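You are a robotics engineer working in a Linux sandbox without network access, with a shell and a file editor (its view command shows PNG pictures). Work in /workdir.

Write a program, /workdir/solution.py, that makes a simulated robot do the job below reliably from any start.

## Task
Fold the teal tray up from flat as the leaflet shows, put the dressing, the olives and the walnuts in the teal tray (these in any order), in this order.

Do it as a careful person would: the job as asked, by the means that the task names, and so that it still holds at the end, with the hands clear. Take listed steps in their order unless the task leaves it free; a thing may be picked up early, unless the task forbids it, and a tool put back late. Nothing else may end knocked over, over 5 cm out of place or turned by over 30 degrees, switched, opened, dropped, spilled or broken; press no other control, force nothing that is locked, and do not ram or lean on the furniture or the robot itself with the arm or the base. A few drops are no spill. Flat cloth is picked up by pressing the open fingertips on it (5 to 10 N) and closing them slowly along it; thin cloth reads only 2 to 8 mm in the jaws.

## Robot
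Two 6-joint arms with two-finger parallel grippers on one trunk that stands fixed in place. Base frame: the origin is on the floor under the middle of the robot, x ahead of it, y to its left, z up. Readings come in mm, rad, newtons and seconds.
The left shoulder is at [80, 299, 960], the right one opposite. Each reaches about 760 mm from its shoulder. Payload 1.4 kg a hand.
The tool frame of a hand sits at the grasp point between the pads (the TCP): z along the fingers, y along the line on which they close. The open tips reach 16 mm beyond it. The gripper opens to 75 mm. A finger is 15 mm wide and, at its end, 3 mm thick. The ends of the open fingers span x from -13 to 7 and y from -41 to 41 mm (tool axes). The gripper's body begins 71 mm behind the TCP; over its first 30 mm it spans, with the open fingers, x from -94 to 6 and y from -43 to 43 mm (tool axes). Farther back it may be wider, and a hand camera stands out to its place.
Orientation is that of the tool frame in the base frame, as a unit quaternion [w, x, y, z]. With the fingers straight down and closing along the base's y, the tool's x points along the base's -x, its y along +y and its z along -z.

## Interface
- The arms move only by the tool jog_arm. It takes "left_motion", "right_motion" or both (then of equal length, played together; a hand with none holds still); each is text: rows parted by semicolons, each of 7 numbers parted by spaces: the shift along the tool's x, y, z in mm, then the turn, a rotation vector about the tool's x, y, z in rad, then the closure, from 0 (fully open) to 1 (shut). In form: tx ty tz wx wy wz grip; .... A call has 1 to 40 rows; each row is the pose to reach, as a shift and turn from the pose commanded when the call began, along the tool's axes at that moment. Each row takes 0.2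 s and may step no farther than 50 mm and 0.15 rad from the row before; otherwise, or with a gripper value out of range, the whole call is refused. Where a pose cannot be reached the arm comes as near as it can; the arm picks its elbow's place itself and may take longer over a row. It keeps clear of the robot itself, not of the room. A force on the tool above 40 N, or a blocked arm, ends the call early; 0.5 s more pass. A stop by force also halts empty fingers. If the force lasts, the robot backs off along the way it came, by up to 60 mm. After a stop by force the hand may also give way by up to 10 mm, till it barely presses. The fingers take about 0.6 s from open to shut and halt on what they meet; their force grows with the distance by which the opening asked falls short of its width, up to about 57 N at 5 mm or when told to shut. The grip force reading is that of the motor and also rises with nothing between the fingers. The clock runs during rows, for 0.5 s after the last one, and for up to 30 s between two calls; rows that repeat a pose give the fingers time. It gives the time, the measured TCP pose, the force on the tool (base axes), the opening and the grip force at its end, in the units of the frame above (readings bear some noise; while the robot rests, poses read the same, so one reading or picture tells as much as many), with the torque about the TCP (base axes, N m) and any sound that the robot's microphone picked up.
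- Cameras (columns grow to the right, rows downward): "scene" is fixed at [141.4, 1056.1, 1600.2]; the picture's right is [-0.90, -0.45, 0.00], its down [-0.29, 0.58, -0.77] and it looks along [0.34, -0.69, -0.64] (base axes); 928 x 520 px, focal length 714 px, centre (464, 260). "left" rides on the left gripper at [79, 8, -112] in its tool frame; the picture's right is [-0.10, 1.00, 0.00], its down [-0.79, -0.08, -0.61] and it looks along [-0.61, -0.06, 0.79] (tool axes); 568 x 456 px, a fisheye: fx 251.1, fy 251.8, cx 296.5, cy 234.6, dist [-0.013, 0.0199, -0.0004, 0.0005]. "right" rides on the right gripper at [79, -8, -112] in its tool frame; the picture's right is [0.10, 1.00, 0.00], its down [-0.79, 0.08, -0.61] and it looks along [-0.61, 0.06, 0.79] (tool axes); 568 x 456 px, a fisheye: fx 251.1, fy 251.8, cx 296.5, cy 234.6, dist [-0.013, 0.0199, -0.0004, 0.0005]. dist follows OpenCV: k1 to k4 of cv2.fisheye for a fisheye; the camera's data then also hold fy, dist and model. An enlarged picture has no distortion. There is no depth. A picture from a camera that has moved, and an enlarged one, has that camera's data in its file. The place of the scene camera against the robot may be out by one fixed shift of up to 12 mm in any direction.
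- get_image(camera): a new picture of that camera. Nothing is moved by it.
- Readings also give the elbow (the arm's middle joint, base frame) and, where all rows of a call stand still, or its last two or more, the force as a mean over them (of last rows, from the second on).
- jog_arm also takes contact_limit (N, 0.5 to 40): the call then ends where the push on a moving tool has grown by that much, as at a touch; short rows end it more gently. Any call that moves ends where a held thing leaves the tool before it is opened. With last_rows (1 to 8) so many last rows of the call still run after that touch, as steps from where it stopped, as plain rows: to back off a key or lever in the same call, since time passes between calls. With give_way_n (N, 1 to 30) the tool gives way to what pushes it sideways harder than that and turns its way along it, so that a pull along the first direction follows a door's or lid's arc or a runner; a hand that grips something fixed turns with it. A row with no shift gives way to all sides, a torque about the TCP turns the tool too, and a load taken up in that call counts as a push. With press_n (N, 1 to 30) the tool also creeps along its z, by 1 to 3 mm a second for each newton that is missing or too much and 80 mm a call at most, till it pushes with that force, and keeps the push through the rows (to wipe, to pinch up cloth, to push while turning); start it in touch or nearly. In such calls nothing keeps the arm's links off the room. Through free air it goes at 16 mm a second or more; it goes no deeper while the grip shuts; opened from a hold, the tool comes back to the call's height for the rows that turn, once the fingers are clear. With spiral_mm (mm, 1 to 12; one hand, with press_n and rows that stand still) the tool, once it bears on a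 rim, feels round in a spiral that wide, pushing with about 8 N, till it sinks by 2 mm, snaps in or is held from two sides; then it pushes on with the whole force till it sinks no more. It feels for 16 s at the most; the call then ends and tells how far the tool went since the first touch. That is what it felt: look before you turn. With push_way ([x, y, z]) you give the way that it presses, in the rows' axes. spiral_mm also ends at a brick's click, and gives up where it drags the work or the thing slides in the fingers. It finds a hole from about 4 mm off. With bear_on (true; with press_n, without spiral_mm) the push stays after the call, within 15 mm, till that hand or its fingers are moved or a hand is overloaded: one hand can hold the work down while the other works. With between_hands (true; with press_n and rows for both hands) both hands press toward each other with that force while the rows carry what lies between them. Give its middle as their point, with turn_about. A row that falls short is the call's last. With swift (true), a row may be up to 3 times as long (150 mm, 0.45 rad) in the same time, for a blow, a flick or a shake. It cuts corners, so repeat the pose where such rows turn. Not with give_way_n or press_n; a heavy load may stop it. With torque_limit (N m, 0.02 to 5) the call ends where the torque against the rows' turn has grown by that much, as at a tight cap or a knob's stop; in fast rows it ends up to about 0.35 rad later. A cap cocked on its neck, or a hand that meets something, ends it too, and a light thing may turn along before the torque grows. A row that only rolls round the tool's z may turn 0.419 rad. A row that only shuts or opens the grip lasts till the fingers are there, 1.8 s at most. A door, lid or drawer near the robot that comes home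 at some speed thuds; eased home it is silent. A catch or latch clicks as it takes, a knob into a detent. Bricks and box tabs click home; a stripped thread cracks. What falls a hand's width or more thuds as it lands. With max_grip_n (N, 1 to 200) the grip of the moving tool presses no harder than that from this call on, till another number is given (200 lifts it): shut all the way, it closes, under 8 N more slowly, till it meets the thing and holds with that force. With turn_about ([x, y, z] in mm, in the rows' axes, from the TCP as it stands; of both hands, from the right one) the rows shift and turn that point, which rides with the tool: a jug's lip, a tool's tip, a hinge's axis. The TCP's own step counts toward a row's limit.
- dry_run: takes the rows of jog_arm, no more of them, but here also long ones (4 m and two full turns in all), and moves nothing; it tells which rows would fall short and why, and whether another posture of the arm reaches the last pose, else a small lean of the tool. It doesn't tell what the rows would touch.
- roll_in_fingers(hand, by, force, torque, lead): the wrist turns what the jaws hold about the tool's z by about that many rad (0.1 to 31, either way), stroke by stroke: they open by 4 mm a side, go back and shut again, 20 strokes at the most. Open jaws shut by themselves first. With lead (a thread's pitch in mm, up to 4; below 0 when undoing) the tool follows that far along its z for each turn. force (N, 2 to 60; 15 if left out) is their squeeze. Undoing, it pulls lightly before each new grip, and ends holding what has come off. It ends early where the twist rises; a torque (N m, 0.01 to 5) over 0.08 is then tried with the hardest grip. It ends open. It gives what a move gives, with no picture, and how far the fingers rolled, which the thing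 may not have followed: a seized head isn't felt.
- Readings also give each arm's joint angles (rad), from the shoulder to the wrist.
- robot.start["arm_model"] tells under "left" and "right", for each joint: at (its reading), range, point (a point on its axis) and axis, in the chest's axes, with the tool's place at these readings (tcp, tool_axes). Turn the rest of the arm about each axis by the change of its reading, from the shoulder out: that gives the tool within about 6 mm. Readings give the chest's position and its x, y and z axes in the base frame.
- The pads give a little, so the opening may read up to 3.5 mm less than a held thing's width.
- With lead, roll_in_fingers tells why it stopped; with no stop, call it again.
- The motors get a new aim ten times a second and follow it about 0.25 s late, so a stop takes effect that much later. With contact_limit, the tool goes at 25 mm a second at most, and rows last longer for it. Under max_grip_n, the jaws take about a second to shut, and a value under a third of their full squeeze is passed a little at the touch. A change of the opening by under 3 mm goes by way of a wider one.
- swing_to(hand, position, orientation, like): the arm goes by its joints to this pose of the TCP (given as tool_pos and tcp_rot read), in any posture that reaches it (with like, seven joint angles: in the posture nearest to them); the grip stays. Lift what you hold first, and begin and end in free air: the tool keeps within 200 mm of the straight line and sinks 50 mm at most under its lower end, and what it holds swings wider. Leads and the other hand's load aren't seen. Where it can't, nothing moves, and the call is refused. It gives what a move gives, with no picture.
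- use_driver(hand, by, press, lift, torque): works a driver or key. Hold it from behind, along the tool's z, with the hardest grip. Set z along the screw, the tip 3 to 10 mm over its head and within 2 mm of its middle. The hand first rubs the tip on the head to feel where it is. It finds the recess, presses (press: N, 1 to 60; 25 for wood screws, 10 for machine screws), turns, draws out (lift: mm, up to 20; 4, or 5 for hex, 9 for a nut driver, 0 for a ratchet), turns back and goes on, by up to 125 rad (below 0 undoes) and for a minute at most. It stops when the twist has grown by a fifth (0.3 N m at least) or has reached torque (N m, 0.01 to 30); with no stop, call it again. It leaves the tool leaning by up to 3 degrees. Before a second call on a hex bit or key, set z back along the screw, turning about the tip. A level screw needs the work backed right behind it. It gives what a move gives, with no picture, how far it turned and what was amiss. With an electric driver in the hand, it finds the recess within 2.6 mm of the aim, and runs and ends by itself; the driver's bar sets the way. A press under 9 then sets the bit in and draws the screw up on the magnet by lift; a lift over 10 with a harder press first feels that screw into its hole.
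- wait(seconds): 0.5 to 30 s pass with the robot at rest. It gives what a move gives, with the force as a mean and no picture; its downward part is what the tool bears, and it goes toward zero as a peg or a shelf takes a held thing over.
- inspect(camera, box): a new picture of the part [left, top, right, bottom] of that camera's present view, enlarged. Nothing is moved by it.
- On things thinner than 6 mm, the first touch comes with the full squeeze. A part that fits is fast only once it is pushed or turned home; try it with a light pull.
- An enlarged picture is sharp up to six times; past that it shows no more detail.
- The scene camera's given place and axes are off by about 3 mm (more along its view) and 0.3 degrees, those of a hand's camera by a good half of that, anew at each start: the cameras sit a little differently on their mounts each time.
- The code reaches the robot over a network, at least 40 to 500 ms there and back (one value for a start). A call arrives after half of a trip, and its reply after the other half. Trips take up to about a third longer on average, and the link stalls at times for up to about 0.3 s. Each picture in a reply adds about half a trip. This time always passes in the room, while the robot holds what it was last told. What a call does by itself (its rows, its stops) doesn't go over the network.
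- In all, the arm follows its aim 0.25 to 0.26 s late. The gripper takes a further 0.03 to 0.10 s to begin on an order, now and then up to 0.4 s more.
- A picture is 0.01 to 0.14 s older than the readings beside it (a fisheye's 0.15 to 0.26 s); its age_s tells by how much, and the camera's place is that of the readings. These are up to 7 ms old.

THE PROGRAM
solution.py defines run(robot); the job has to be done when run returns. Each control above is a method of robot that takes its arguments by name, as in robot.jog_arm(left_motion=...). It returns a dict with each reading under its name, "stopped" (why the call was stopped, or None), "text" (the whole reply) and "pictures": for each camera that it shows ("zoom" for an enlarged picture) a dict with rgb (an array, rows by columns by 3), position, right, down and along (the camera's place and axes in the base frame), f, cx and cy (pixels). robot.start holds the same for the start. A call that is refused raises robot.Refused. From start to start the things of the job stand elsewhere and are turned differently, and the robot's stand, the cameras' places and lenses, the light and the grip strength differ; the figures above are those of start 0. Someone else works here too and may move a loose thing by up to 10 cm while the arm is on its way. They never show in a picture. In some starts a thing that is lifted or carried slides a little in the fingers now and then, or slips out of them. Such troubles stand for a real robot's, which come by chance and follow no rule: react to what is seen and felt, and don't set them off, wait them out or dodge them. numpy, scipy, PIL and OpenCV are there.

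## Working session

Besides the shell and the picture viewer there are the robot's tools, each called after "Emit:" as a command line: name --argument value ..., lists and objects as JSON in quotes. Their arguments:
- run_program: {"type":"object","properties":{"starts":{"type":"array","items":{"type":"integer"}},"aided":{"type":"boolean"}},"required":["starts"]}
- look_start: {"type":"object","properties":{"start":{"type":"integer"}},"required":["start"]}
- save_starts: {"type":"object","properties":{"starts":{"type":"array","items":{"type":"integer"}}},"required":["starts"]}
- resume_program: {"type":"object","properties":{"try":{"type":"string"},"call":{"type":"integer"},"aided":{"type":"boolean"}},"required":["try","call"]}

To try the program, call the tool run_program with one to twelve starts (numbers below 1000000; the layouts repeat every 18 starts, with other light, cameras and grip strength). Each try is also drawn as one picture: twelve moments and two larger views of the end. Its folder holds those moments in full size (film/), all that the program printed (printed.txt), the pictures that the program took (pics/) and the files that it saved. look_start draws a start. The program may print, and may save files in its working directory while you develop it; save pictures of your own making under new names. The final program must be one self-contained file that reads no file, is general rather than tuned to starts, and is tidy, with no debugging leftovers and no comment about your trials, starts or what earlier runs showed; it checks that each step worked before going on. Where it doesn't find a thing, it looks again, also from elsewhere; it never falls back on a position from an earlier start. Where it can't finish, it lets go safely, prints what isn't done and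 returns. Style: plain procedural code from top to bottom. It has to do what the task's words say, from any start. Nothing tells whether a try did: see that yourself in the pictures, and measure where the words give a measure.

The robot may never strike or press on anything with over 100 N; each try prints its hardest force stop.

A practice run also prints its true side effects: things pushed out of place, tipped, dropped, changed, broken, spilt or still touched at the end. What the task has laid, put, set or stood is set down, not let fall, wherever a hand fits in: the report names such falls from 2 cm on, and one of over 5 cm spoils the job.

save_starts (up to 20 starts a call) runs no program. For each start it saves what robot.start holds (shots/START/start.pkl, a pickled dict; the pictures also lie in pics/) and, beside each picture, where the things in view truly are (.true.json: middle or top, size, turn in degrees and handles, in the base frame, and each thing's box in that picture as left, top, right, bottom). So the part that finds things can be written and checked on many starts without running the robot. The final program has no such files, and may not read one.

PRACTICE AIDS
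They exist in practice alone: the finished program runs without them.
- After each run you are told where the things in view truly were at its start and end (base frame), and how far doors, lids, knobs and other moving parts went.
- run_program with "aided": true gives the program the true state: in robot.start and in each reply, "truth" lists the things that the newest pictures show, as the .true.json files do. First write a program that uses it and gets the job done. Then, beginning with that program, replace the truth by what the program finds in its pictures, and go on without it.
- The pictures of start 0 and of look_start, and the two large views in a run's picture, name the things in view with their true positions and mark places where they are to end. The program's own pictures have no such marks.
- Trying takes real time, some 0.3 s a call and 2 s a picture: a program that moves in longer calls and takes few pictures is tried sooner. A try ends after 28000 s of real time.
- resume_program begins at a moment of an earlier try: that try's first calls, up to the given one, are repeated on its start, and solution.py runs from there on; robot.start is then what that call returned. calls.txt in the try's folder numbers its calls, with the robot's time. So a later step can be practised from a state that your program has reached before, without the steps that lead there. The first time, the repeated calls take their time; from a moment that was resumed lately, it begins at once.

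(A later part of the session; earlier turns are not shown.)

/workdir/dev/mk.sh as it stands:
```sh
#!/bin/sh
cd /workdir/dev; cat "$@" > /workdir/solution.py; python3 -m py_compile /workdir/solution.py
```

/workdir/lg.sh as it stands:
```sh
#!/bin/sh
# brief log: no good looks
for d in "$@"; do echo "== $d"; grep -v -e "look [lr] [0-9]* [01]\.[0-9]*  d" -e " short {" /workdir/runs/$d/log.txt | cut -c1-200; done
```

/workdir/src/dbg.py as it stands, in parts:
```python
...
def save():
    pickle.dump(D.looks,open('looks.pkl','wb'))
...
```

```bash
cd /workdir; cat src/p2.py
```

```text
# ------------------------------------------------------------------ survey

def require(condition, failure):
    if not condition:
        raise RuntimeError(failure)


def find_blank():
    """Find the flat blank and the table's edge through the left hand's camera."""
    for place in (None, (300, 150, 1040), (330, 320, 1040), (330, 0, 1040)):
        if place:
            glide('left', pose(place, lean(0, 10)), closure=0)
        view = take_picture('left')
        fit = fit_tray(view, search_tray(view, on_table(450, 150, 90), {}, 300, 90), {})
        if well_seen(fit):
            correction = levelling(view, fit.tray)
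            view.pose, tray = correction @ view.pose, correction @ fit.tray
            S.tray = {hand: on_table(*tray[:2, 3], yaw_of(tray) % 180) for hand in HANDS}
            S.edge = find_table_edge(view, tray)
            return
    raise RuntimeError('the blank was not found')


def survey_jars(names, foot=TABLE + BOARD):
    """Look for jars from one place after another; gives the lids' middles by name."""
    found = {}
    for y, azimuth, tilt in ((-200, 5, 22), (-230, 5, 42), (-350, 0, 15), (-100, 25, 25), (None,) * 3):
        if y is not None:
            glide('right', pose([330, y, 1060], lean(azimuth, tilt)), closure=0)
        view = take_picture('scene' if y is None else 'right')
        fit = fit_tray(view, search_tray(view, S.tray['left'], S.angles, 45, 10), S.angles)
        if well_seen(fit, 0.8) and y is not None:
            view.pose = levelling(view, fit.tray) @ view.pose
        for name in names:
            lid = None if name in found else find_lid(view, name, foot)
            if lid is not None:
                found[name] = lid
        note('survey', view, found)
        if len(found) == len(names):
            break
    return found


def park_right():
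    for _ in range(3):
        S.command['right'] = measured('right')
        height = max(0, 920 - S.command['right'][2, 3])
        if glide('right', lifted('right', height / 2), lifted('right', height), pose([300, -170, 990], lean(35, 20))):
            return


def clear_of_jars(x, jars):
    """The y at which the blank, and the right hand at work on it, keep clear of the jars."""
    beside = [lid[1] + 275 - max(0, abs(lid[0] - x) - 90) for lid in jars.values()]
    return min(max([140, *beside]), 200, 560 - 0.85 * x)


def rest_pose(hand):
    """Over the hand's own end of the tray, from where its camera sees all the panels."""
    return at(hand, [END[hand] * 70, 0, 85], from_end(hand, 36))


def watch(hand, free=()):
    """Go to the rest pose and find the tray again, wherever it has got to."""
    for height in (0, 70, 150):
        goal = raised(rest_pose(hand), height)
        over = raised(goal, 70 * (gap_between(S.command[hand], goal)[0] > 160))
        glide(hand, lifted(hand, max(0, (over - S.command[hand])[2, 3])), over, goal, closure=1)
        before = S.tray[hand]
        if look(hand, free, span=150):
            if gap_between(before, S.tray[hand])[0] > 30:
                S.tray[OTHER[hand]] = S.tray[hand]
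            return
    raise RuntimeError('the tray was lost from sight')


# --------------------------------------------------------- sliding the blank

def hover(hand, u, height, travel=(0, 0, 0)):
    """Bring shut fingers over a spot on the blank's middle line, no more tilted than reach demands."""
    spot = apply(S.tray[hand], [u, 0, 0])
    for tilt in range(15, 56, 5):
        axes = lean(azimuth_to(hand, spot), tilt)
        if all(in_reach(hand, placed(spot + way, axes, HEEL)) for way in (travel, [0, 0, height])):
            break
    return arrive(hand, [u, 0, height], rot_z(-yaw_of(S.tray[hand])) @ axes,
                  within=4 + height / 4, closure=1, span=150)


def drag(spots, shift, turn):
    """Press fingertips on the flat blank, each at its u, and slide it by a shift and a turn."""
    travel, count = {}, int(max(np.linalg.norm(shift) / 10, abs(turn) / 3)) + 3
    for hand, u in spots.items():
        arm = u * S.tray[hand][:3, 0] * [1, 1, 0]
        travel[hand] = [shift * part + rot_z(turn * part) @ arm - arm for part in np.linspace(0, 1, count)]
        last = travel[hand][-1] - travel[hand][-2]
        travel[hand].append(travel[hand][-1] + 6 * last / (np.linalg.norm(last) + 0.3))
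        if not (hover(hand, u, 110, travel[hand][-1]) and hover(hand, u, 15, travel[hand][-1])):
            return
    move({hand: [raised(S.command[hand], -tip_in_tray(hand)[2])] for hand in spots}, step=6, hold=3, press_n=9)
    goals = {hand: apply(measured(hand), HEEL) + travel[hand][-1] for hand in spots}
    trails = {hand: (S.command[hand] - measured(hand))[:3, 3] for hand in spots}
    move({hand: [pose(way) @ S.command[hand] for way in travel[hand]] for hand in spots}, press_n=9)
    for _ in range(3):
        short = {hand: (goals[hand] - apply(measured(hand), HEEL)) * [1, 1, 0] for hand in spots}
        note('short', short, [S.reading[h + '_wrist_force'] for h in spots])
        if not 5 < max(map(np.linalg.norm, short.values())) < 90:
            break
        move({hand: [pose(short[hand]) @ S.command[hand]] for hand in spots}, step=6, press_n=9)
    slack = {hand: (trails[hand] - (S.command[hand] - measured(hand))[:3, 3]) * [1, 1, 0] for hand in spots}
    move({hand: [pose(slack[hand] + [0, 0, z]) @ S.command[hand] for z in (3, 20, 90)] for hand in spots}, step=25)
    for hand, tray in S.tray.items():
        S.tray[hand] = pose(shift) @ turned_about(tray[:3, 3], rot_z(turn)) @ tray


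def slide_blank(goal):
    """Bring the flat blank to where both hands can work on it."""
    for _ in range(8):
        require(hover('left', 0, 110) or hover('left', 0, 220), 'the blank was lost from sight')
        tray = S.tray['right'] = S.tray['left']
        shift, turn = (goal - tray)[:3, 3] * [1, 1, 0], yaw_of(goal) - yaw_of(tray)
        note('slide', shift, turn)
        if np.linalg.norm(shift) < 12 and abs(turn) < 6:
            return
        room = vec(max(0, S.edge + 35 + 125 * abs(tray[0, 0]) - goal[0, 3]), 0, 0)
        if abs(turn) < 6 or np.linalg.norm(shift + room) > 45:
            drag({'left': 0}, shift + room, 0)
        else:
            drag({'left': 125, 'right': -125}, shift, turn)
            park_right()
    raise RuntimeError('the blank could not be slid into reach')


# ---------------------------------------------------------- the long walls

def press_down(hand, spot, axes, force, outward):
    """The rows that bring a fingertip down on the card and make it bear on it."""
    return [at(hand, [*spot, CARD], axes)] + [
        pushing(hand, [*spot, CARD], axes, vec(0, outward, -force) * part) for part in (0.3, 0.65, 1)]


def lift_off(hand, spot, axes, height):
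    move({hand: [at(hand, [*spot, z], axes) for z in (CARD, 8, height)]}, step=20)


def crease_wall(wall):
    """One hand holds a long wall flat; the other swings the rest of the blank up from its far rim."""
    side = -wall[1]
    lifter, holder = ('right', 'left') if side > 0 else ('left', 'right')
    tilt, u, spot = (14, -70, (0, -64)) if side > 0 else (20, 80, (-18, 64))
    axes, holding = from_end(lifter, tilt), from_end(holder, 36)
    point = HEEL + [0, -2.2 * side * np.sign(axes[1, 1]), 0]

    glide(lifter, at(lifter, [u, side * 105, 55], axes, point), closure=1)
    arrive(holder, [*spot, 45], holding, within=30, closure=1, span=150)
    held = max(0, S.angles[wall] - 2)
    arrive(holder, [*spot, 8 + held / 2], holding, within=3)
    look(lifter, span=45)
    rim = 92 * vec(*cos_sin(held)) + 42 * vec(*cos_sin(max(0, S.angles['wall', side]) + held))
    radius, slope = np.linalg.norm(rim), np.degrees(np.arctan2(rim[1], rim[0]))
    flat = rim[1] < 14
    low = 0 if flat else rim[1] - 12
    v = rim[0] - 46 + (rim[1] - low) * 0.2
    arrive(lifter, [u, side * (v + 3 if held < 1 else 94), low + 5], axes, point, within=1.5)

    def at_rim(out, z, inward, down):
        return pushing(lifter, [u, side * (v + out), low + z], axes, vec(0, -side * inward, -down * flat), point)

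    def swung(angle, inward):
        c, s = cos_sin(angle + slope)
        return pushing(lifter, [u, side * (radius * c - 46), radius * s - rim[1] + low + sunk], axes,
                       vec(0, -side * inward, 0), point)

    move({holder: press_down(holder, spot, holding, 30, 5 * side),
          lifter: [S.command[lifter], at_rim(3, 3, 0, 0), at_rim(2, 0, 0, 0), at_rim(2, 0, 0, 10)]})
    sunk = np.clip(tip_in_tray(lifter, point)[2], -4, 3) if flat else 0
    share = 1 if rim[1] < 6 else 0.65
    nudges = [(5, 7), (9, 7), (13, 7), (13, 7), (9, 10), (5, 14), (5, 14), (9, 11)]
    move({lifter: [at_rim(0, sunk, inward * share, down * share) for inward, down in nudges]})
    note('tip', 'push', lifter, point)
    arc = [angle for angle in (0.7, 2, 4, 6.5, 9, 12, 15, *range(18, 62, 4)) if angle + slope < 62]
    move({lifter: [at_rim(0, sunk, 9 * share, down) for down in (6, 2)] + [swung(a, 9 * share) for a in arc]})
    dwell(4)
    note('tip', 'top', lifter, point)
    move({lifter: [swung(52 - slope, 4), swung(42 - slope, 0), at(lifter, [u, side * 105, 55], axes, point)]})
    lift_off(holder, spot, holding, 50)
    glide(holder, rest_pose(holder))
    S.angles[wall] = max(S.angles[wall], 20)
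    glide(lifter, lifted(lifter, 25), rest_pose(lifter))
    watch('left', WALLS)


def raise_wall(wall):
    """One hand holds the floor down; the other pushes a creased wall up and well past upright."""
    side = wall[1]
    pusher, holder = ('right', 'left') if side > 0 else ('left', 'right')
    ramp, u, spot = 20 * (side > 0), -55 * side, (20 * side, -16 * side)
    axes, holding = rot_x(-ramp) @ from_end(pusher, 40), from_end(holder, 39)
    point = HEEL + [0, -2.2 * side * np.sign(axes[1, 1]), 0]

    def push(v, z, inward, down=0):
        return pushing(pusher, [u, side * v, z], axes, vec(0, -side * inward, -down), point)

    def contact(angle):
        c, s = cos_sin(max(angle, 5))
        z = np.clip(42 * s - 14, 3, 26)
        return 46 + 42 * c + (42 * s - z) * max(np.tan(np.radians(12 - ramp)), -c / s) + s, z

    def rise(angle, share=1):
        return push(*contact(angle), share * min(9, (2.4 + angle / 55) / cos_sin(max(angle, 5))[1] + 2))

    def reached():
        return side * tip_in_tray(pusher, point)[1]

    glide(pusher, at(pusher, [u - 20 * side, side * 105, 65], axes, point), closure=1)
    arrive(holder, [*spot, 60], holding, within=5, closure=1, span=150)
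    move({holder: [at(holder, [*spot, z], holding) for z in (50, 30, 12, 5)]
          + press_down(holder, spot, holding, 30, 4 * side)})
    note('tip', 'press', holder, HEEL)
    look(pusher)
    start = S.angles[wall]
    v, z = contact(start)
    arrive(pusher, [u, side * (v + 6), z], axes, point, within=3)
    angles = np.r_[start, np.arange(start + 3, 55, 4), np.arange(max(58, start + 6), 88, 6)]
    move({pusher: [rise(start, 0.3), rise(start, 0.7)] + [rise(angle) for angle in angles]})
    note('tip', '80', pusher, point)
    if reached() < 68:
        move({pusher: [push(44, 26, 6), push(40, 25, 6, 1), push(36, 24, 6, 1), push(32, 23, 6, 2),
                       push(28, 22, 5.5, 3), push(24, 21, 4.5, 3)]}, hold=1)
        v = 24
        for _ in range(3):
            if reached() < 25:
                break
            v -= min(reached() - 20, 10)
            move({pusher: [push(v, 21, 4.5, 3)]}, step=4, hold=1)
        move({pusher: [push(v, min(21, 0.47 * (46 - reached())), 4.5, 6)]}, step=2, hold=1)
        dwell(7)
        note('tip', 'top', pusher, point)
        move({pusher: [push(28, 21, 3, 2), push(38, 22, 2), push(50, 24, 0)]}, step=25)
        S.angles[wall] = 82
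    move({pusher: [at(pusher, [u, side * 75, 32], axes, point),
                   at(pusher, [u - 10 * side, side * 75, 65], axes, point)]}, step=25)
    lift_off(holder, spot, holding, 65)
    glide(holder, rest_pose(holder))
    glide(pusher, rest_pose(pusher))
    watch('left', WALLS + [('ear', end, side) for end in (1, -1)])


def repeat_until(name, angle, step, *arguments):
    """Do a step until the crease it works on is seen to rest at the angle or more."""
    for _ in range(4):
        if S.angles[name] >= angle:
            return
        step(*arguments)
        note('step', step.__name__, name)
    require(S.angles[name] >= angle, 'the %s did not stay bent' % name[0])


def fold_long_walls():
    watch('left')
    watch('right')
    for wall in WALLS:
        repeat_until(wall, 16, crease_wall, wall)
    for wall in WALLS:
        repeat_until(wall, 78, raise_wall, wall)
```

```bash
cd /workdir; cat src/p3.py src/p4.py src/p9.py src/dbg.py
```

```text
# ------------------------------------------------- holding the tray by a wall

def pinch(hand, wall, u, tilt):
    """Take a long wall between the fingers; it then stands upright."""
    axes = from_end(hand, tilt)
    for _ in range(3):
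        v = wall[1] * (46 + 20 * cos_sin(S.angles[wall])[0])
        if arrive(hand, [u, v, 65], axes, TIP, closure=0.55, span=150):
            glide(hand, at(hand, [u, v, 13], axes, TIP), speed=25)
            set_fingers(hand, 1)
            note('tip', 'pinch', hand, TIP)
            if 0.4 < finger_gap(hand) < 4:
                return
            let_go(hand)
    raise RuntimeError('a wall of the tray could not be taken hold of')


def let_go(hand):
    set_fingers(hand, 0.6)
    glide(hand, lifted(hand, 65))
    S.command[hand] = measured(hand)


def carry(shift, turn):
    """Lift the tray a little by its near wall, shift and turn it, and set it down."""
    pinch('left', NEAR, -30 if turn > 45 else 0, 0)
    tray, held = S.tray['left'], inv(S.tray['left']) @ S.command['left']
    inward = min(0, S.edge + 115 - tray[0, 3] - shift[0] / 2) * (turn > 45)
    frames = [pose(shift * part + [inward * np.sin(np.pi * part) ** 2, 0, 0]) @ tray @ pose(axes=rot_z(turn * part))
              for part in np.linspace(0, 1, 13)]
    if glide('left', *[raised(frame @ held, 16) for frame in frames], speed=35):
        glide('left', frames[-1] @ held, speed=15)
    note('tip', 'carried', 'left', TIP)
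    now = measured('left') @ inv(held)
    S.tray['left'] = pose([*now[:2, 3], tray[2, 3]], tray[:3, :3] @ rot_z(yaw_of(now) - yaw_of(tray)))
    let_go('left')


def bring(goal, reverse=False):
    """Set the tray down at a goal, its other end toward the left hand if reversed."""
    park_right()
    for _ in range(5):
        tray = S.tray['left']
        shift = (goal - tray)[:3, 3] * [1, 1, 0]
        turn = (yaw_of(goal) + 180 * reverse - yaw_of(tray) + 90) % 360 - 90
        note('mark', 'bring', shift, turn)
        if np.linalg.norm(shift) < 20 and abs(turn) < 9:
            break
        carry(shift, turn)
        require(any(arrive('left', [0, 0, height], from_end('left', 0), within=30, span=150)
                    for height in (100, 180)), 'the tray was lost from sight')
    else:
        raise RuntimeError('the tray could not be moved')
    if reverse:
        S.tray['left'] = S.tray['left'] @ pose(axes=rot_z(180))
        S.angles = {(name[0], *(-sign for sign in name[1:])): angle for name, angle in S.angles.items()}
        glide('left', *[at('left', [0, 0, 110], lean(azimuth, 0)) for azimuth in (0, -60, -120)])
    S.tray['right'] = S.tray['left']
    watch('left', WALLS + [name for name in EARS if S.angles[name] < 45])


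# ------------------------------------------------------------------ the ends

def tuck_ear(ear):
    """The right hand holds a wall upright; the left sweeps its ear round into the tray."""
    side, axes = ear[2], lean(-90, 20)
    wall = ('wall', side)

    def sweep(*spots):
        move({'left': [at('left', [u, side * v, 10], axes, TIP) for u, v in spots]}, step=5)

    glide('left', at('left', [133, 0, 80], axes, TIP), closure=1)
    pinch('right', wall, -30, 32)
    glide('right', raised(S.command['right'], 4), speed=10)
    resting, S.angles[wall] = S.angles[wall], 90
    c, s = cos_sin(min(0, S.angles[ear]))
    start = 103 + 32 * c, 72 - 32 * s
    arrive('left', [start[0], side * start[1], 55], axes, TIP, span=45)
    sweep(start, (135, 62), (134, 40), (132, 30), (128, 11), (85, 11), (72, 14), (72, 28))
    dwell(2)
    note('tip', 'ear', 'left', TIP)
    move({'left': [at('left', [74, side * 10, z], axes, TIP) for z in (10, 65)]}, step=15)
    glide('right', raised(S.command['right'], -4), speed=10)
    let_go('right')
    glide('right', raised(rest_pose('right'), 10))
    S.angles[wall], S.angles[ear] = resting, 90
    watch('left', WALLS + [ear])


def crease_flap():
    """Tip the tray up on its left end, so that the table bends the flap there."""
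    park_right()
    pinch('left', NEAR, 15, -12)
    tray, held = S.tray['left'], inv(S.tray['left']) @ S.command['left']
    path = [tray @ pose([0, 0, 3]) @ turned_about([105, 0, 0], rot_y(angle)) @ held
            for angle in range(0, 66, 5)]
    path = [target for target in path if in_reach('left', target)]
    glide('left', *path, speed=25)
    dwell(5)
    note('tip', 'tipped', 'left', TIP)
    glide('left', *path[-2::-1], tray @ held, speed=25)
    let_go('left')
    S.angles[OUTER] = 30
    watch('left', WALLS + [OUTER])


def fork(u, z, tilt, gap):
    """The left hand astride the flap, the tip of its inner finger at (u, z)."""
    axes = rot_y(tilt) @ lean(-90, 15)
    inner = TIP + [0, -np.sign(axes[0, 1]) * gap / 2, 0]
    return at('left', [u, 0, z], axes, inner), 1 - gap / 75


def curl_flap():
    """Push the flap upright, over the ears and down inside, till it lies between the fingers."""
    look('left', [OUTER], span=45)
    c, s = cos_sin(S.angles[OUTER])
    if S.angles['top', 1]:
        gap, (u, z), way = 34, (152, 25), ((111, 28), (109, 48), (80, 46))
    else:
        gap, (u, z) = 42, (121 + 88 * c, 88 * s - 22)
        way = (150, z + 14), (125, 70), (104, 75), (90, 73), (78, 65), (71, 54), (69, 43), (71, 39)
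    above, closure = fork(u, z + 58, 22, gap)
    glide('left', above, closure=closure)
    look('left', [OUTER])
    glide('left', fork(u, z, 22, gap)[0])
    move({'left': [fork(*spot, 22, gap) for spot in way]}, step=4, hold=1)
    for spot in (73, 33, 16, 36), (77, 26, 12, 31.5), (79, 20, 8, 28), (81, 14, 4, 25):
        move({'left': [fork(*spot)]}, step=4, hold=1)
    note('tip', 'roll', 'left', TIP)


def latch_flap():
    """Squeeze the curled flap low down, then stroke its tab into the slot; True once it clicks."""
    clicks = S.clicks
    for z in (0, -4, -8):
        move({'left': [fork(82, z, 0, 25)]}, step=5, hold=2)
        floor = tip_in_tray('left', TIP)[2]
        move({'left': [(fork(101, floor, 0, 6)[0], 1)]}, hold=3, max_grip_n=35)
        note('tip', 'shut', 'left', TIP)
        if finger_gap('left') < 8:
            break
    for attempt in range(4):
        if S.clicks > clicks:
            break
        if attempt:
            for z in (floor, floor + 18):
                move({'left': [fork(96, z, 0, 11)]}, step=3, hold=2, max_grip_n=200)
            move({'left': [(fork(100, floor + 18, 0, 6)[0], 1)]}, hold=3, max_grip_n=25)
            note('tip', 'again', 'left', TIP)
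        set_fingers('left', 1, hold=5, max_grip_n=6)
        move({'left': [fork(100, floor - 8, 0, 6)[0]]}, step=2, hold=3, max_grip_n=6)
        note('tip', 'seat', 'left', TIP)
    move({'left': [(fork(100, floor + 2, 0, 6)[0], 0.7)]}, hold=4, max_grip_n=200)
    return S.clicks > clicks


def roll_flap():
    """The right hand holds the tray while the left makes the flap into a double end wall."""
    start, closure = fork(130, 110, 0, 42)
    glide('left', lifted('left', 30), start, closure=closure)
    watch('right')
    pinch('right', NEAR, -30, 32)
    resting, S.angles[NEAR] = S.angles[NEAR], 90
    curl_flap()
    latched = latch_flap()
    glide('left', lifted('left', 90))
    let_go('right')
    glide('right', raised(rest_pose('right'), 10))
    S.angles[NEAR] = resting
    S.angles[OUTER], S.angles['top', 1], S.angles['inner', 1] = (90, 90, 90) if latched else (52, 56, 50)
    watch('left', WALLS + [OUTER])


def fold_ends(station):
    for reverse in (False, True):
        bring(station, reverse)
        watch('right')
        for side in (1, -1):
            repeat_until(('ear', 1, side), 70, tuck_ear, ('ear', 1, side))
    for reverse in (False, True):
        bring(station, reverse)
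        repeat_until(OUTER, 18, crease_flap)
        repeat_until(OUTER, 78, roll_flap)


# ------------------------------------------------------------------ the jars

def over_spot(name, u, height, tilt):
    """The right hand's pose when the jar it holds is at a height over its spot in the tray."""
    return at('right', [u, 0, CARD + JARS[name] - GRASP + height], lean(-10, tilt), HOLD)


def jar_tilt(name, lid, u):
    """The least tilt at which the right hand can both take a jar and set it in the tray."""
    for tilt in range(24, 60, 3):
        taking = pose(lid - [0, 0, GRASP], lean(azimuth_to('right', lid), tilt))
        if all(in_reach('right', target) for target in (taking, raised(taking, 50), over_spot(name, u, 70, tilt))):
            break
    return tilt


def take_jar(name, lids, u):
    """Home in on a jar by eye and grip it; gives the hand's tilt, or None if it holds nothing."""
    for back, up in ((70, 110), (55, 50)):
        for _ in range(4):
            lid = lids[name]
            tilt, azimuth = jar_tilt(name, lid, u), azimuth_to('right', lid)
            hover = pose(lid + [*-back * vec(*cos_sin(azimuth)), up - GRASP], lean(azimuth, tilt))
            glide('right', lifted('right', max(0, hover[2, 3] - S.command['right'][2, 3])), hover, closure=0.04)
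            S.command['right'] = measured('right')
            view = take_picture('right')
            seen = find_lid(view, name, lid[2] - JARS[name])
            note('jar', name, view, lid, seen)
            if seen is None:
                return None
            lids[name] = seen
            if np.linalg.norm(seen - lid) < up / 3:
                break
    glide('right', placed(lids[name] - [0, 0, GRASP], lean(azimuth, tilt), HOLD), speed=25)
    set_fingers('right', 1, hold=5, max_grip_n=40)
    note('grip', name)
    if holding_jar():
        return tilt
    set_fingers('right', 0.04, hold=3)
    return None


def holding_jar():
    return 38 < finger_gap('right') < 54


def set_jar_in(name, u, tilt):
    """Carry the held jar to its spot and lower it till the tray bears it; False if it was lost."""
    glide('right', lifted('right', 110), speed=30)
    for _ in range(3):
        for _ in range(3):
            before = S.tray['right']
            glide('right', over_spot(name, -75, 110, tilt), speed=35)
            if not holding_jar():
                return False
            require(look('right', span=150), 'the tray was lost from sight')
            if gap_between(before, S.tray['right'])[0] < 30:
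                break
        glide('right', over_spot(name, u, 70, tilt), over_spot(name, u, 12, tilt), speed=25)
        if not holding_jar():
            return False
        down = S.command['right'][:3, :3].T @ [0, 0, -1]
        move({'right': [S.command['right']]}, hold=10, press_n=4, push_way=down.round(3).tolist())
        note('grip', name)
        S.command['right'] = measured('right')
        if (S.command['right'] - over_spot(name, u, 0, tilt))[2, 3] < 25:
            break
        glide('right', lifted('right', 50))
    else:
        raise RuntimeError('the %s found no room in the tray' % name)
    set_fingers('right', 0.18, hold=3)
    glide('right', lifted('right', 45), lifted('right', 100), speed=30)
    note('grip', name)
    return True


def fill_tray(lids):
    """Stand the jars in the tray, the nearest first and from the far end on."""
    glide('left', lifted('left', 60), pose([280, 400, 980], lean(0, 10)))
    S.least_overlap = 0.45
    for u in (60, 0, -60):
        name = min(lids, key=lambda name: np.linalg.norm(lids[name][:2] - S.arm['right'].points[0, :2]))
        note('mark', name)
        for _ in range(5):
            tilt = take_jar(name, lids, u)
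            if tilt and set_jar_in(name, u, tilt):
                break
            lids.update(survey_jars([name]))
        else:
            raise RuntimeError('the %s could not be put in the tray' % name)
        del lids[name]
    park_right()


def begin(robot):
    S.robot, S.reading, S.clicks = robot, robot.start, 0
    chest = np.array(robot.start['chest position'])
    S.arm = {hand: read_arm(robot.start['arm_model'][hand], chest) for hand in HANDS}
    S.skew = {hand: np.zeros(3) for hand in HANDS}
    S.command = {hand: measured(hand) for hand in HANDS}
    S.least_overlap = 0.9
    S.closure = dict.fromkeys(HANDS, 0.0)
    S.angles = dict.fromkeys(WALLS + EARS + FLAPS, 0.0)


def run(robot):
    begin(robot)
    try:
        find_blank()
        jars = survey_jars(JARS)
        x = max(S.edge + 107, 345)
        y = clear_of_jars(x, jars)
        note('goal', S.edge, x, y)
        slide_blank(on_table(x, y, 93))
        fold_long_walls()
        fold_ends(on_table(max(S.edge + 70, 350), y, 78))
        fill_tray(jars)
    except RuntimeError as failure:
        print('Not done:', failure)
import pickle
np.set_printoptions(precision=0,suppress=True,linewidth=200)
D=SimpleNamespace(truth=None,known={},looks=[],calls=0,last=None,flip=1,raw={})
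def thing(n):
    for t in D.truth or ():
        if t['name']==n: return t
def tang():
    t=thing('teal tray')
    if not t or not hasattr(S,'tray'): return D.known
    B=S.tray['left']; y=min((t['yaw'],t['yaw']+180),key=lambda y:-np.cos(np.radians(y))*B[0,0]-np.sin(np.radians(y))*B[1,0])
    B=on_table(*t['centre'][:2],y); D.B=B
    for x in D.truth:
        if 'now' in x:
            p=apply(inv(B),x['pivot']); n=x['name']; u,v=int(np.sign(p[0])),int(np.sign(p[1]))
            D.raw[n]=x['now']
            D.known[('ear',u,v) if 'ear' in n else ('outer',u) if 'outer' in n else ('top',u) if 'top' in n else ('inner',u) if 'inner' in n else ('wall',v)]=x['now']
    return D.known
def astr(a,short=False):
    g=lambda *k:'%.0f'%a[k] if k in a else '?'
    s='W %s %s'%(g('wall',-1),g('wall',1))
    return s if short else s+''.join(' |%s %s o%s t%s i%s'%(g('ear',e,-1),g('ear',e,1),g('outer',e),g('top',e),g('inner',e)) for e in(1,-1))
def tstr():
    a=tang(); t=thing('teal tray')
    return ('(%d %d y%d t%d) '%(*t['centre'][:2],t['yaw']%180,t['tilt']) if t else '')+astr(a,all(abs(v)<8 for k,v in a.items() if k[0]!='wall'))
def log(*a):
    with open('log.txt','a') as f: print('%d %.0fs'%(D.calls,S.reading['time_s']),*a,file=f)
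def save():
    pickle.dump(D.looks,open('looks.pkl','wb'))
def note(kind,*a):
    if kind=='reply':
        r=a[0]; D.calls+=1
        if r.get('truth'): D.truth=r['truth']
        extra=[l for l in r['text'].split('\n') if not l.startswith(('left_','right_','left joints','right joints','chest','time_s','stops so far','scene','picture'))]
        if extra and 'left_tool_pos' in r and not r.get('pictures'): log('  !',[l[:150] for l in extra])
    elif kind=='look':
        h,view,free,fit=a; tr=dict(tang())
        D.looks.append(dict(call=D.calls,hand=h,lens={k:v for k,v in view.lens.items() if k!='rgb'},png=cv2.imencode('.png',view.lens['rgb'])[1],prior=S.tray[h],pose=view.pose,angles=dict(S.angles),free=list(free),true=tr,tool=measured(h),fit=vars(fit),B=getattr(D,'B',None)))
        log('   look',h[0],fit.edges,'%.2f'%fit.overlap,'' if well_seen(fit,S.least_overlap) else 'BAD','d%.0f'%gap_between(S.tray[h],fit.tray)[0],apply(inv(fit.tray)@measured(h),HEEL),np.degrees(S.skew[h][:2]),' '.join('%s%s=%.0f/%.0f'%(k[0][0],''.join('+-'[x<0] for x in k[1:]),fit.angles.get(k,0),tr.get(k,-99)) for k in free))
    elif kind=='tip':
        tag,h,p=a; I=inv(S.tray[h])
        if VERBOSE: took(S.robot.get_image(camera=h))
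        log('  ',tag,h[0],tip_in_tray(h,p),'c',apply(I@S.command[h],p),'F',I[:3,:3]@S.reading[h+'_wrist_force'],'g',finger_gap(h),tstr() if VERBOSE else '')
    elif kind=='lid': pass
    elif kind=='jar':
        n,view,lid,seen=a; t=thing(n); tp=np.r_[t['centre'][:2],t['foot_top_z'][1]] if t else None
        D.looks.append(dict(call=D.calls,hand='jar',name=n,lens={k:v for k,v in view.lens.items() if k!='rgb'},png=cv2.imencode('.png',view.lens['rgb'])[1],pose=view.pose,lid=lid,seen=seen,true=tp,thing=t))
        log('   jar',n,'true',tp,'seen-prior',None if seen is None else seen-lid,'seen-true',None if seen is None or tp is None else seen-tp)
    elif kind=='grip':
        if VERBOSE: took(S.robot.get_image(camera='right'))
        t=thing(a[0]); tang()
        log('  grip',a[0],'tcp',measured('right')[:3,3],'c',S.command['right'][:3,3],'F',np.array(S.reading['right_wrist_force']),'g',finger_gap('right'),t and (t['centre'],t.get('tilt'),apply(inv(D.B),t['centre'])))
    elif kind=='survey':
        log('survey',{n:(p-[*thing(n)['centre'][:2],thing(n)['foot_top_z'][1]] if thing(n) else p) for n,p in a[1].items()})
    elif kind=='step': log('STEP',*a,'est',astr(S.angles),'TRUE',tstr())
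    else: log(kind,*a,tstr())
    if kind in('step','slide','mark'):
        with open('state_%d.pkl'%D.calls,'wb') as f: pickle.dump({k:v for k,v in vars(S).items() if k not in('robot','reading')},f)
VERBOSE=True
_run=run
def run(robot):
    D.truth=robot.start.get('truth')
    try: _run(robot)
    finally: save()
```

```bash
cd /workdir; ls src; cat src/b.sh src/mk.sh src/mkr.py; ./lg.sh 065_start10
```

```text
b.sh
dbg.py
mk.sh
mkr.py
off.py
p0.py
p1.py
p2.py
p3.py
p4.py
p9.py
t_edge.py
t_jar.py
t_level.py
t_lid.py
t_look.py
t_start.py
t_tip.py
vl.py
#!/bin/sh
cd /workdir/src; ./mk.sh $(ls p0.py p1.py p2.py p3.py p4.py p9.py dbg.py -U 2>/dev/null)
#!/bin/sh
cd /workdir/src; cat "$@" > /workdir/solution.py; python3 -m py_compile /workdir/solution.py; python3 -m pyflakes /workdir/solution.py 2>/dev/null
#!/usr/bin/env python3
# mkr.py rundir call "code"  -> solution.py that resumes from that state
import sys,base64,subprocess,os
d,call,code=sys.argv[1:4]
parts=[f for f in('p0.py','p1.py','p2.py','p3.py','p4.py','p9.py','dbg.py') if os.path.exists('/workdir/src/'+f)]
subprocess.run(['/workdir/src/mk.sh',*parts])
b=base64.b64encode(open('/workdir/runs/%s/state_%s.pkl'%(d,call),'rb').read()).decode()
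open('/workdir/solution.py','a').write('''
def run(robot):
    import base64
    S.least_overlap=0.9; S.skew={h:np.zeros(3) for h in HANDS}; vars(S).update(pickle.loads(base64.b64decode(%r)))
    S.robot,S.reading=robot,robot.start; D.truth=robot.start.get('truth'); D.calls=%s
    if 'left_tool_pos' not in S.reading: dwell(0.5)
    try: exec(%r,globals())
    except RuntimeError as e: log('FAILED',e); print('Not done:',e)
    finally: save()
'''%(b,call,code))
== 065_start10
3 4s survey {'dressing': array([ 4.,  3., -2.]), 'olives': array([ 4.,  5., -2.]), 'walnuts': array([ 3.,  7., -2.])}
3 4s goal 160.0 345 140 (375 18 y94 t0) W -0 -0
5 8s slide [-32. 126.  -0.] -2.4777946124769272 (375 18 y94 t0) W -0 -0
13 22s   ! ['stopped in row 2 (left hand): the force on the tool passed its limit at 40 N (the readings are from after the stop); the commanded pose is now the mea']
19 29s slide [-18.  27.  -0.] -4.007304977744383 (361 117 y95 t0) W 0 0
31 45s slide [-7.  4. -0.] -4.7311145047055305 (350 140 y96 t0) W 0 0
49 70s    push r [-73.  89.   1.] c [-72.  63.   0.] F [-1.  7. 12.] g 0.0 (350 140 y96 t0) W 0 0
50 75s   ! ['right hand out of reach, approached as far as the arm can: row 20 (row 20: the arm would meet the other arm; short by 8.0 mm and 0.0 rad)']
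52 80s    top r [-64.  -1. 117.] c [-64.  -8. 122.] F [-1.  2. -1.] g 0.0 (350 140 y96 t0) W 0 1
58 90s STEP crease_wall ('wall', -1) est W -1 -0 |0 0 o0 t0 i0 |0 0 o0 t0 i0 TRUE (350 140 y96 t0) W 0 1
71 105s    push r [-74.  84.   1.] c [-72.  63.   1.] F [-2.  8. 14.] g 0.0 (351 140 y96 t0) W -0 1
72 110s   ! ['right hand out of reach, approached as far as the arm can: row 20 (row 20: the arm would meet the other arm; short by 4.0 mm and 0.0 rad)']
74 114s    top r [-65.  -4. 120.] c [-64.  -8. 122.] F [-1.  1.  0.] g 0.0 (350 140 y96 t0) W 0 1
80 124s STEP crease_wall ('wall', -1) est W -1 1 |0 0 o0 t0 i0 |0 0 o0 t0 i0 TRUE (351 139 y96 t0) W 0 1
97 142s    push r [-73.  83.   1.] c [-72.  64.   1.] F [-2.  7.  9.] g 0.0 (351 139 y96 t0) W -0 0
100 152s    top r [-65.  -5. 122.] c [-64.  -8. 122.] F [-2.  1. -1.] g 0.0 (351 139 y96 t0) W 0 1
106 162s STEP crease_wall ('wall', -1) est W -1 1 |0 0 o0 t0 i0 |0 0 o0 t0 i0 TRUE (351 139 y96 t0) W 0 1
119 177s    push r [-73.  84.   2.] c [-72.  64.   1.] F [-2.  7.  9.] g 0.0 (351 139 y96 t0) W -0 1
120 182s   ! ['right hand out of reach, approached as far as the arm can: row 19 (row 19: the arm would meet the other arm; short by 4.0 mm and 0.0 rad)']
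122 186s    top r [-65.   0. 116.] c [-64.  -0. 117.] F [-1.  1. -0.] g 0.0 (351 139 y96 t0) W 0 0
128 196s STEP crease_wall ('wall', -1) est W -1 0 |0 0 o0 t0 i0 |0 0 o0 t0 i0 TRUE (351 139 y96 t0) W 0 0
```

```bash
cd /workdir; for s in 0 5 15; do ./lg.sh 065_start$s | grep -e push -e ' top ' -e STEP | head -16; done; nproc
```

```text
53 75s    push r [-73.  84.  -3.] c [-70.  61.  -5.] F [-0.  6.  7.] g 0.0 (466 167 y90 t0) W 0 0
56 84s    top r [-76.  40.  96.] c [-65.  14. 101.] F [-2.  5.  5.] g 0.0 (480 167 y90 t47) W 47 5
62 93s STEP crease_wall ('wall', -1) est W 26 1 |0 0 o0 t0 i0 |0 0 o0 t0 i0 TRUE (488 169 y97 t0) W 24 1
77 108s    push l [ 80. -82.   9.] c [ 81. -60.   5.] F [1. 1. 1.] g 0.0 (488 168 y97 t0) W 31 -0
80 118s    top l [ 82.  -1. 104.] c [ 82.  10. 103.] F [ 1. -3.  1.] g 0.0 (469 166 y97 t55) W 42 55
86 126s STEP crease_wall ('wall', 1) est W 23 27 |0 0 o0 t0 i0 |0 0 o0 t0 i0 TRUE (487 167 y96 t0) W 25 27
106 156s    top l [ 55. -21.  16.] c [61. -2.  6.] F [ 0. -1.  5.] g 0.0 (487 167 y96 t0) W 142 27 |-10 0 o0 t1 i-0 |-10 1 o0 t0 i-0
113 166s STEP raise_wall ('wall', -1) est W 86 27 |-0 0 o0 t0 i0 |0 0 o0 t0 i0 TRUE (487 167 y96 t0) W 84 27
127 190s    top r [-58.  15.  20.] c [-65.  20.   7.] F [-1.  3.  5.] g 0.0 (487 167 y96 t0) W 84 144 |-1 -14 o0 t1 i-0 |-1 -14 o0 t0 i-0
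134 200s STEP raise_wall ('wall', 1) est W 86 85 |-0 -0 o0 t0 i0 |0 -2 o0 t0 i0 TRUE (487 167 y96 t0) W 84 85
184 278s STEP tuck_ear ('ear', 1, 1) est W 89 87 |1 86 o0 t0 i0 |0 -4 o0 t0 i0 TRUE (425 164 y76 t0) W 84 86 |-0 96 o1 t1 i-0 |-0 -0 o0 t0 i-0
213 324s STEP tuck_ear ('ear', 1, -1) est W 87 86 |89 86 o0 t0 i0 |0 -4 o0 t0 i0 TRUE (424 164 y75 t0) W 84 85 |96 96 o0 t1 i-0 |-0 -0 o0 t0 i-0
262 414s STEP tuck_ear ('ear', 1, 1) est W 89 84 |0 86 o0 t0 i0 |86 89 o0 t0 i0 TRUE (422 173 y75 t0) W 85 84 |-0 96 o1 t0 i-0 |96 95 o0 t1 i-0
291 461s STEP tuck_ear ('ear', 1, -1) est W 87 84 |82 86 o0 t0 i0 |86 89 o0 t0 i0 TRUE (426 173 y74 t0) W 86 84 |92 96 o1 t0 i-0 |96 95 o0 t1 i-0
310 500s STEP crease_flap ('outer', 1) est W 87 85 |82 86 o29 t0 i0 |86 89 o0 t0 i0 TRUE (424 173 y74 t0) W 85 84 |91 96 o29 t1 i1 |96 95 o0 t1 i-0
353 570s STEP roll_flap ('outer', 1) est W 88 90 |82 86 o89 t90 i90 |86 89 o0 t0 i0 TRUE (422 173 y74 t0) W 86 90 |89 89 o89 t90 i88 |96 95 o0 t1 i-0
66 104s    push r [-73.  83.  -2.] c [-70.  60.  -5.] F [ 1.  6. 15.] g 0.0 (338 174 y97 t0) W 0 0
69 114s    top r [-69.  11. 116.] c [-64.  -7. 116.] F [-2.  6.  6.] g 0.0 (362 176 y97 t61) W 61 6
75 124s STEP crease_wall ('wall', -1) est W 26 1 |0 0 o0 t0 i0 |0 0 o0 t0 i0 TRUE (341 173 y98 t0) W 29 6
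88 139s    push l [ 80. -83.   7.] c [ 82. -58.   7.] F [-1. -6.  1.] g 0.0 (341 172 y98 t0) W 31 -0
91 149s    top l [ 81. -10.  96.] c [ 82.   3. 100.] F [ 1. -3.  2.] g 0.0 (326 170 y98 t48) W 53 48
97 158s STEP crease_wall ('wall', 1) est W 32 21 |0 0 o0 t0 i0 |0 0 o0 t0 i0 TRUE (340 172 y97 t0) W 33 23
112 185s    top l [ 52. -25.  12.] c [61.  4.  8.] F [-0. -3.  8.] g 0.0 (340 172 y97 t0) W 144 23 |-14 0 o0 t1 i-0 |-14 0 o0 t1 i-0
119 196s STEP raise_wall ('wall', -1) est W 87 23 |-1 0 o0 t0 i0 |0 0 o0 t0 i0 TRUE (340 173 y97 t0) W 86 23
135 218s STEP raise_wall ('wall', 1) est W 85 25 |-1 -4 o0 t0 i0 |0 0 o0 t0 i0 TRUE (347 174 y100 t0) W 85 25
151 247s    top r [-56.  15.  17.] c [-65.  18.   8.] F [-1.  2.  7.] g 0.0 (347 174 y101 t0) W 85 148 |-1 -26 o0 t1 i-0 |-1 -26 o0 t1 i-0
158 258s STEP raise_wall ('wall', 1) est W 87 88 |-1 -11 o0 t0 i0 |0 0 o0 t0 i0 TRUE (348 173 y101 t0) W 85 88 |-1 -11 o0 t1 i-0 |-1 -11 o0 t1 i-0
197 330s STEP tuck_ear ('ear', 1, 1) est W 86 88 |-2 84 o0 t0 i0 |-1 0 o0 t0 i0 TRUE (349 171 y76 t0) W 85 88 |-1 100 o1 t1 i-0 |-1 -11 o1 t1 i-0
222 377s STEP tuck_ear ('ear', 1, -1) est W 87 89 |78 84 o0 t0 i0 |-1 0 o0 t0 i0 TRUE (352 172 y75 t0) W 86 88 |96 99 o1 t1 i-0 |-1 -11 o1 t1 i-0
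267 467s STEP tuck_ear ('ear', 1, 1) est W 90 85 |-11 85 o0 t0 i0 |84 78 o0 t0 i0 TRUE (350 178 y77 t0) W 88 86 |-11 98 o1 t1 i-0 |99 96 o1 t1 i-0
291 512s STEP tuck_ear ('ear', 1, -1) est W 89 86 |83 85 o0 t0 i0 |84 78 o0 t0 i0 TRUE (351 178 y76 t0) W 88 86 |97 97 o1 t1 i-0 |99 96 o1 t1 i-0
310 552s STEP crease_flap ('outer', 1) est W 89 86 |83 85 o23 t0 i0 |84 78 o0 t0 i0 TRUE (351 178 y76 t0) W 88 86 |96 97 o22 t1 i1 |99 96 o0 t1 i-0
51 81s    push r [-73.  83.  -0.] c [-70.  61.  -1.] F [-3.  8. 10.] g 0.0 (412 146 y94 t0) W 0 0
54 91s    top r [-76.   9. 119.] c [-65.  -9. 120.] F [-4.  5.  6.] g 0.0 (436 148 y94 t61) W 62 5
60 100s STEP crease_wall ('wall', -1) est W 27 1 |0 0 o0 t0 i0 |0 0 o0 t0 i0 TRUE (415 146 y94 t0) W 30 1
75 117s    push l [ 80. -82.   9.] c [ 82. -59.   6.] F [-1. -6.  1.] g 0.0 (415 146 y94 t0) W 34 -0
78 126s    top l [ 81.  -7. 100.] c [82.  4. 99.] F [ 1. -2.  0.] g 0.0 (398 145 y94 t51) W 48 51
84 135s STEP crease_wall ('wall', 1) est W 33 23 |0 0 o0 t0 i0 |0 0 o0 t0 i0 TRUE (412 148 y95 t0) W 33 24
102 164s    top l [ 55. -22.  13.] c [61. -2.  6.] F [ 0. -2.  6.] g 0.0 (412 149 y95 t0) W 141 24
109 174s STEP raise_wall ('wall', -1) est W 85 26 |0 0 o0 t0 i0 |0 0 o0 t0 i0 TRUE (412 149 y95 t0) W 83 24
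125 201s    top r [-56.  19.  16.] c [-66.  20.   5.] F [-1.  3.  8.] g 0.0 (412 149 y96 t0) W 83 151 |-1 -36 o0 t1 i-0 |-1 -36 o0 t1 i-0
132 212s STEP raise_wall ('wall', 1) est W 85 92 |0 -17 o0 t0 i0 |0 0 o0 t0 i0 TRUE (413 149 y96 t0) W 83 90 |-1 -17 o0 t1 i-0 |-1 -17 o0 t1 i-0
179 289s STEP tuck_ear ('ear', 1, 1) est W 85 91 |-1 84 o0 t0 i0 |0 0 o0 t0 i0 TRUE (376 138 y77 t0) W 83 89 |-1 94 o1 t1 i-0 |-1 -17 o0 t1 i-0
212 341s STEP tuck_ear ('ear', 1, -1) est W 86 90 |87 84 o0 t0 i0 |0 0 o0 t0 i0 TRUE (380 139 y76 t0) W 84 89 |92 94 o1 t1 i-0 |-1 -17 o0 t1 i-0
259 432s STEP tuck_ear ('ear', 1, 1) est W 93 84 |-17 86 o0 t0 i0 |84 87 o0 t0 i0 TRUE (374 141 y76 t0) W 90 84 |-17 97 o1 t1 i-0 |94 92 o0 t1 i-0
284 477s STEP tuck_ear ('ear', 1, -1) est W 93 83 |88 86 o0 t0 i0 |84 87 o0 t0 i0 TRUE (374 141 y75 t0) W 89 84 |94 96 o1 t1 i-0 |94 92 o0 t1 i-0
303 516s STEP crease_flap ('outer', 1) est W 91 84 |88 86 o28 t0 i0 |84 87 o0 t0 i0 TRUE (374 142 y75 t0) W 89 84 |94 96 o28 t1 i1 |94 92 o0 t1 i-0
337 576s STEP roll_flap ('outer', 1) est W 91 90 |88 86 o89 t90 i90 |84 87 o0 t0 i0 TRUE (373 141 y74 t0) W 89 90 |89 89 o89 t87 i92 |94 92 o0 t1 i-0
2
```

```bash
cd /workdir; sed -n 1,200p runs/065_start10/log.txt | cut -c1-180 | sed -n 1,70p; ls runs/065_start10/pics | head -80; sed -n 30,60p runs/065_start10/calls.txt | cut -c1-200
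```

```text
3 4s survey {'dressing': array([ 4.,  3., -2.]), 'olives': array([ 4.,  5., -2.]), 'walnuts': array([ 3.,  7., -2.])}
3 4s goal 160.0 345 140 (375 18 y94 t0) W -0 -0
5 8s    look l 184 0.99  d6 [  5.  -2. 110.] [0. 0.] 
5 8s slide [-32. 126.  -0.] -2.4777946124769272 (375 18 y94 t0) W -0 -0
7 10s    look l 182 0.99  d2 [  2.  -2. 107.] [0. 1.] 
9 12s    look l 147 0.99  d2 [-2. -2. 16.] [0. 1.] 
11 18s short {'left': array([-32.,  42.,   0.])} [[-0.2, -6.4, 15.4]] (376 83 y94 t0) W 0 0
12 21s short {'left': array([-15.,   0.,   0.])} [[2.5, -6.3, 15.5]] (364 115 y95 t0) W 0 0
13 22s   ! ['stopped in row 2 (left hand): the force on the tool passed its limit at 40 N (the readings are from after the stop); the commanded pose is now the mea']
13 22s short {'left': array([-22.,   7.,  -0.])} [[-0.6, -1.1, 2.5]] (364 116 y95 t0) W 0 0
17 27s    look l 212 0.98  d32 [ 27.  20. 102.] [0. 1.] 
19 29s    look l 189 0.98  d1 [  0.  -1. 110.] [-0.  0.] 
19 29s slide [-18.  27.  -0.] -4.007304977744383 (361 117 y95 t0) W 0 0
21 31s    look l 189 0.99  d0 [  2.   1. 109.] [0. 0.] 
23 34s    look l 154 0.99  d2 [ 0. -4. 15.] [0. 1.] 
25 38s short {'left': array([-19.,  26.,   0.])} [[1.4, -4.7, 11.0]] (360 119 y95 t0) W 0 0
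26 40s short {'left': array([-12.,   5.,   0.])} [[2.0, -4.9, 11.8]] (356 133 y96 t0) W 0 0
27 41s short {'left': array([-5., -2.,  0.])} [[4.6, -2.3, 12.0]] (352 138 y96 t0) W 0 0
31 45s    look l 187 0.99  d10 [ 1.  6. 96.] [-0.  1.] 
31 45s slide [-7.  4. -0.] -4.7311145047055305 (350 140 y96 t0) W 0 0
33 49s    look l 194 0.99  d8 [67. -1. 89.] [0. 0.] 
36 56s    look r 195 0.97  d28 [-91.  -5.  78.] [0. 0.] 
39 60s    look l 155 0.99  d9 [  8. -64.  45.] [-1. -1.] 
41 62s    look l 138 0.99  d1 [ -2. -65.   8.] [-1. -1.] 
42 62s    look r 164 0.96  d11 [-77. 105.  58.] [1. 5.] 
44 65s    look r 129 0.97  d2 [-71.  94.   6.] [0. 5.] 
46 66s    look r 126 0.97  d0 [-69.  93.   5.] [0. 5.] 
49 70s    push r [-73.  89.   1.] c [-72.  63.   0.] F [-1.  7. 12.] g 0.0 (350 140 y96 t0) W 0 0
50 75s   ! ['right hand out of reach, approached as far as the arm can: row 20 (row 20: the arm would meet the other arm; short by 8.0 mm and 0.0 rad)']
52 80s    top r [-64.  -1. 117.] c [-64.  -8. 122.] F [-1.  2. -1.] g 0.0 (350 140 y96 t0) W 0 1
58 90s    look l 169 0.98  d8 [64.  2. 85.] [-1. -1.] w-=-1/0 w+=-0/1
58 90s STEP crease_wall ('wall', -1) est W -1 -0 |0 0 o0 t0 i0 |0 0 o0 t0 i0 TRUE (350 140 y96 t0) W 0 1
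61 94s    look l 155 0.99  d9 [  8. -64.  44.] [-1. -0.] 
63 97s    look l 138 0.99  d1 [ -1. -65.   7.] [-1. -1.] 
64 97s    look r 174 0.96  d2 [-69. 112.  51.] [0. 5.] 
66 99s    look r 129 0.97  d2 [-71.  95.   5.] [-0.  5.] 
68 101s    look r 127 0.97  d0 [-70.  94.   5.] [0. 5.] 
71 105s    push r [-74.  84.   1.] c [-72.  63.   1.] F [-2.  8. 14.] g 0.0 (351 140 y96 t0) W -0 1
72 110s   ! ['right hand out of reach, approached as far as the arm can: row 20 (row 20: the arm would meet the other arm; short by 4.0 mm and 0.0 rad)']
74 114s    top r [-65.  -4. 120.] c [-64.  -8. 122.] F [-1.  1.  0.] g 0.0 (350 140 y96 t0) W 0 1
80 124s    look l 193 0.99  d8 [64.  0. 86.] [-1. -0.] w-=-1/0 w+=1/1
80 124s STEP crease_wall ('wall', -1) est W -1 1 |0 0 o0 t0 i0 |0 0 o0 t0 i0 TRUE (351 139 y96 t0) W 0 1
83 129s    look l 156 0.99  d9 [  9. -64.  46.] [-1. -0.] 
85 131s    look l 139 0.99  d2 [ -2. -64.   8.] [-1. -0.] 
86 131s    look r 167 0.97  d2 [-72. 110.  53.] [-0.  5.] 
88 133s    look r 126 0.97  d3 [-69.  94.   6.] [0. 5.] 
90 135s    look r 125 0.97  d0 [-70.  94.   3.] [0. 5.] 
92 137s    look r 125 0.97  d1 [-71.  94.   4.] [0. 5.] 
94 138s    look r 126 0.97  d1 [-70.  93.   5.] [0. 5.] 
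97 142s    push r [-73.  83.   1.] c [-72.  64.   1.] F [-2.  7.  9.] g 0.0 (351 139 y96 t0) W -0 0
100 152s    top r [-65.  -5. 122.] c [-64.  -8. 122.] F [-2.  1. -1.] g 0.0 (351 139 y96 t0) W 0 1
106 162s    look l 191 0.99  d7 [63.  0. 85.] [-1. -0.] w-=-1/0 w+=1/1
106 162s STEP crease_wall ('wall', -1) est W -1 1 |0 0 o0 t0 i0 |0 0 o0 t0 i0 TRUE (351 139 y96 t0) W 0 1
109 167s    look l 155 0.99  d8 [  9. -65.  45.] [-1. -0.] 
111 169s    look l 141 0.99  d1 [ -1. -65.  10.] [-1. -0.] 
112 169s    look r 166 0.96  d1 [-70. 108.  55.] [0. 5.] 
114 171s    look r 127 0.97  d2 [-69.  96.   5.] [0. 5.] 
116 173s    look r 128 0.98  d0 [-70.  93.   5.] [0. 5.] 
119 177s    push r [-73.  84.   2.] c [-72.  64.   1.] F [-2.  7.  9.] g 0.0 (351 139 y96 t0) W -0 1
120 182s   ! ['right hand out of reach, approached as far as the arm can: row 19 (row 19: the arm would meet the other arm; short by 4.0 mm and 0.0 rad)']
122 186s    top r [-65.   0. 116.] c [-64.  -0. 117.] F [-1.  1. -0.] g 0.0 (351 139 y96 t0) W 0 0
128 196s    look l 191 0.99  d8 [62.  1. 83.] [-1. -0.] w-=-1/0 w+=0/0
128 196s STEP crease_wall ('wall', -1) est W -1 0 |0 0 o0 t0 i0 |0 0 o0 t0 i0 TRUE (351 139 y96 t0) W 0 0
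000_left.json
000_left.png
000_right.json
000_right.png
000_scene.json
000_scene.png
001_left.json
001_left.png
003_right.json
003_right.png
006_left.json
006_left.png
008_left.json
008_left.png
010_left.json
010_left.png
021_left.json
021_left.png
023_left.json
023_left.png
025_left.json
025_left.png
028_left.json
028_left.png
038_left.json
038_left.png
040_left.json
040_left.png
044_right.json
044_right.png
048_left.json
048_left.png
050_left.json
050_left.png
051_right.json
051_right.png
054_right.json
054_right.png
056_right.json
056_right.png
060_right.json
060_right.png
064_right.json
064_right.png
071_left.json
071_left.png
075_left.json
075_left.png
077_left.json
077_left.png
078_right.json
078_right.png
081_right.json
081_right.png
083_right.json
083_right.png
087_right.json
087_right.png
091_right.json
091_right.png
098_left.json
098_left.png
101_left.json
101_left.png
104_left.json
104_left.png
105_right.json
105_right.png
107_right.json
107_right.png
109_right.json
109_right.png
111_right.json
111_right.png
114_right.json
114_right.png
117_right.json
117_right.png
121_right.json
121_right.png
30 45.3 s jog_arm
31 45.5 s get_image
32 49.2 s jog_arm
33 49.4 s get_image
34 52.9 s jog_arm
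35 55.7 s jog_arm
36 55.9 s get_image
37 58.2 s jog_arm
38 60.2 s jog_arm
39 60.4 s get_image
40 62.3 s jog_arm
41 62.5 s get_image
42 62.7 s get_image
43 64.6 s jog_arm
44 64.8 s get_image
45 66.4 s jog_arm
46 66.5 s get_image
47 68.1 s jog_arm
48 70.4 s jog_arm
49 70.5 s get_image
50 75.3 s jog_arm
51 79.9 s wait
52 80.1 s get_image
53 81.6 s jog_arm
54 83.7 s jog_arm
55 85.8 s jog_arm
56 88.2 s jog_arm
57 89.8 s jog_arm
58 89.9 s get_image
59 92.5 s jog_arm
60 94.5 s jog_arm
```

```bash
cd /workdir/runs/065_start10/pics; python3 - <<'E'
from PIL import Image
ims=[Image.open(f).crop((150,60,470,330)).resize((800,675),Image.LANCZOS) for f in ('056_right.png','060_right.png','087_right.png','121_right.png')]
o=Image.new('RGB',(1600,1350))
for i,m in enumerate(ims): o.paste(m,((i%2)*800,(i//2)*675))
o.save('/tmp/v.png')
E
```

```text
(no output)
```

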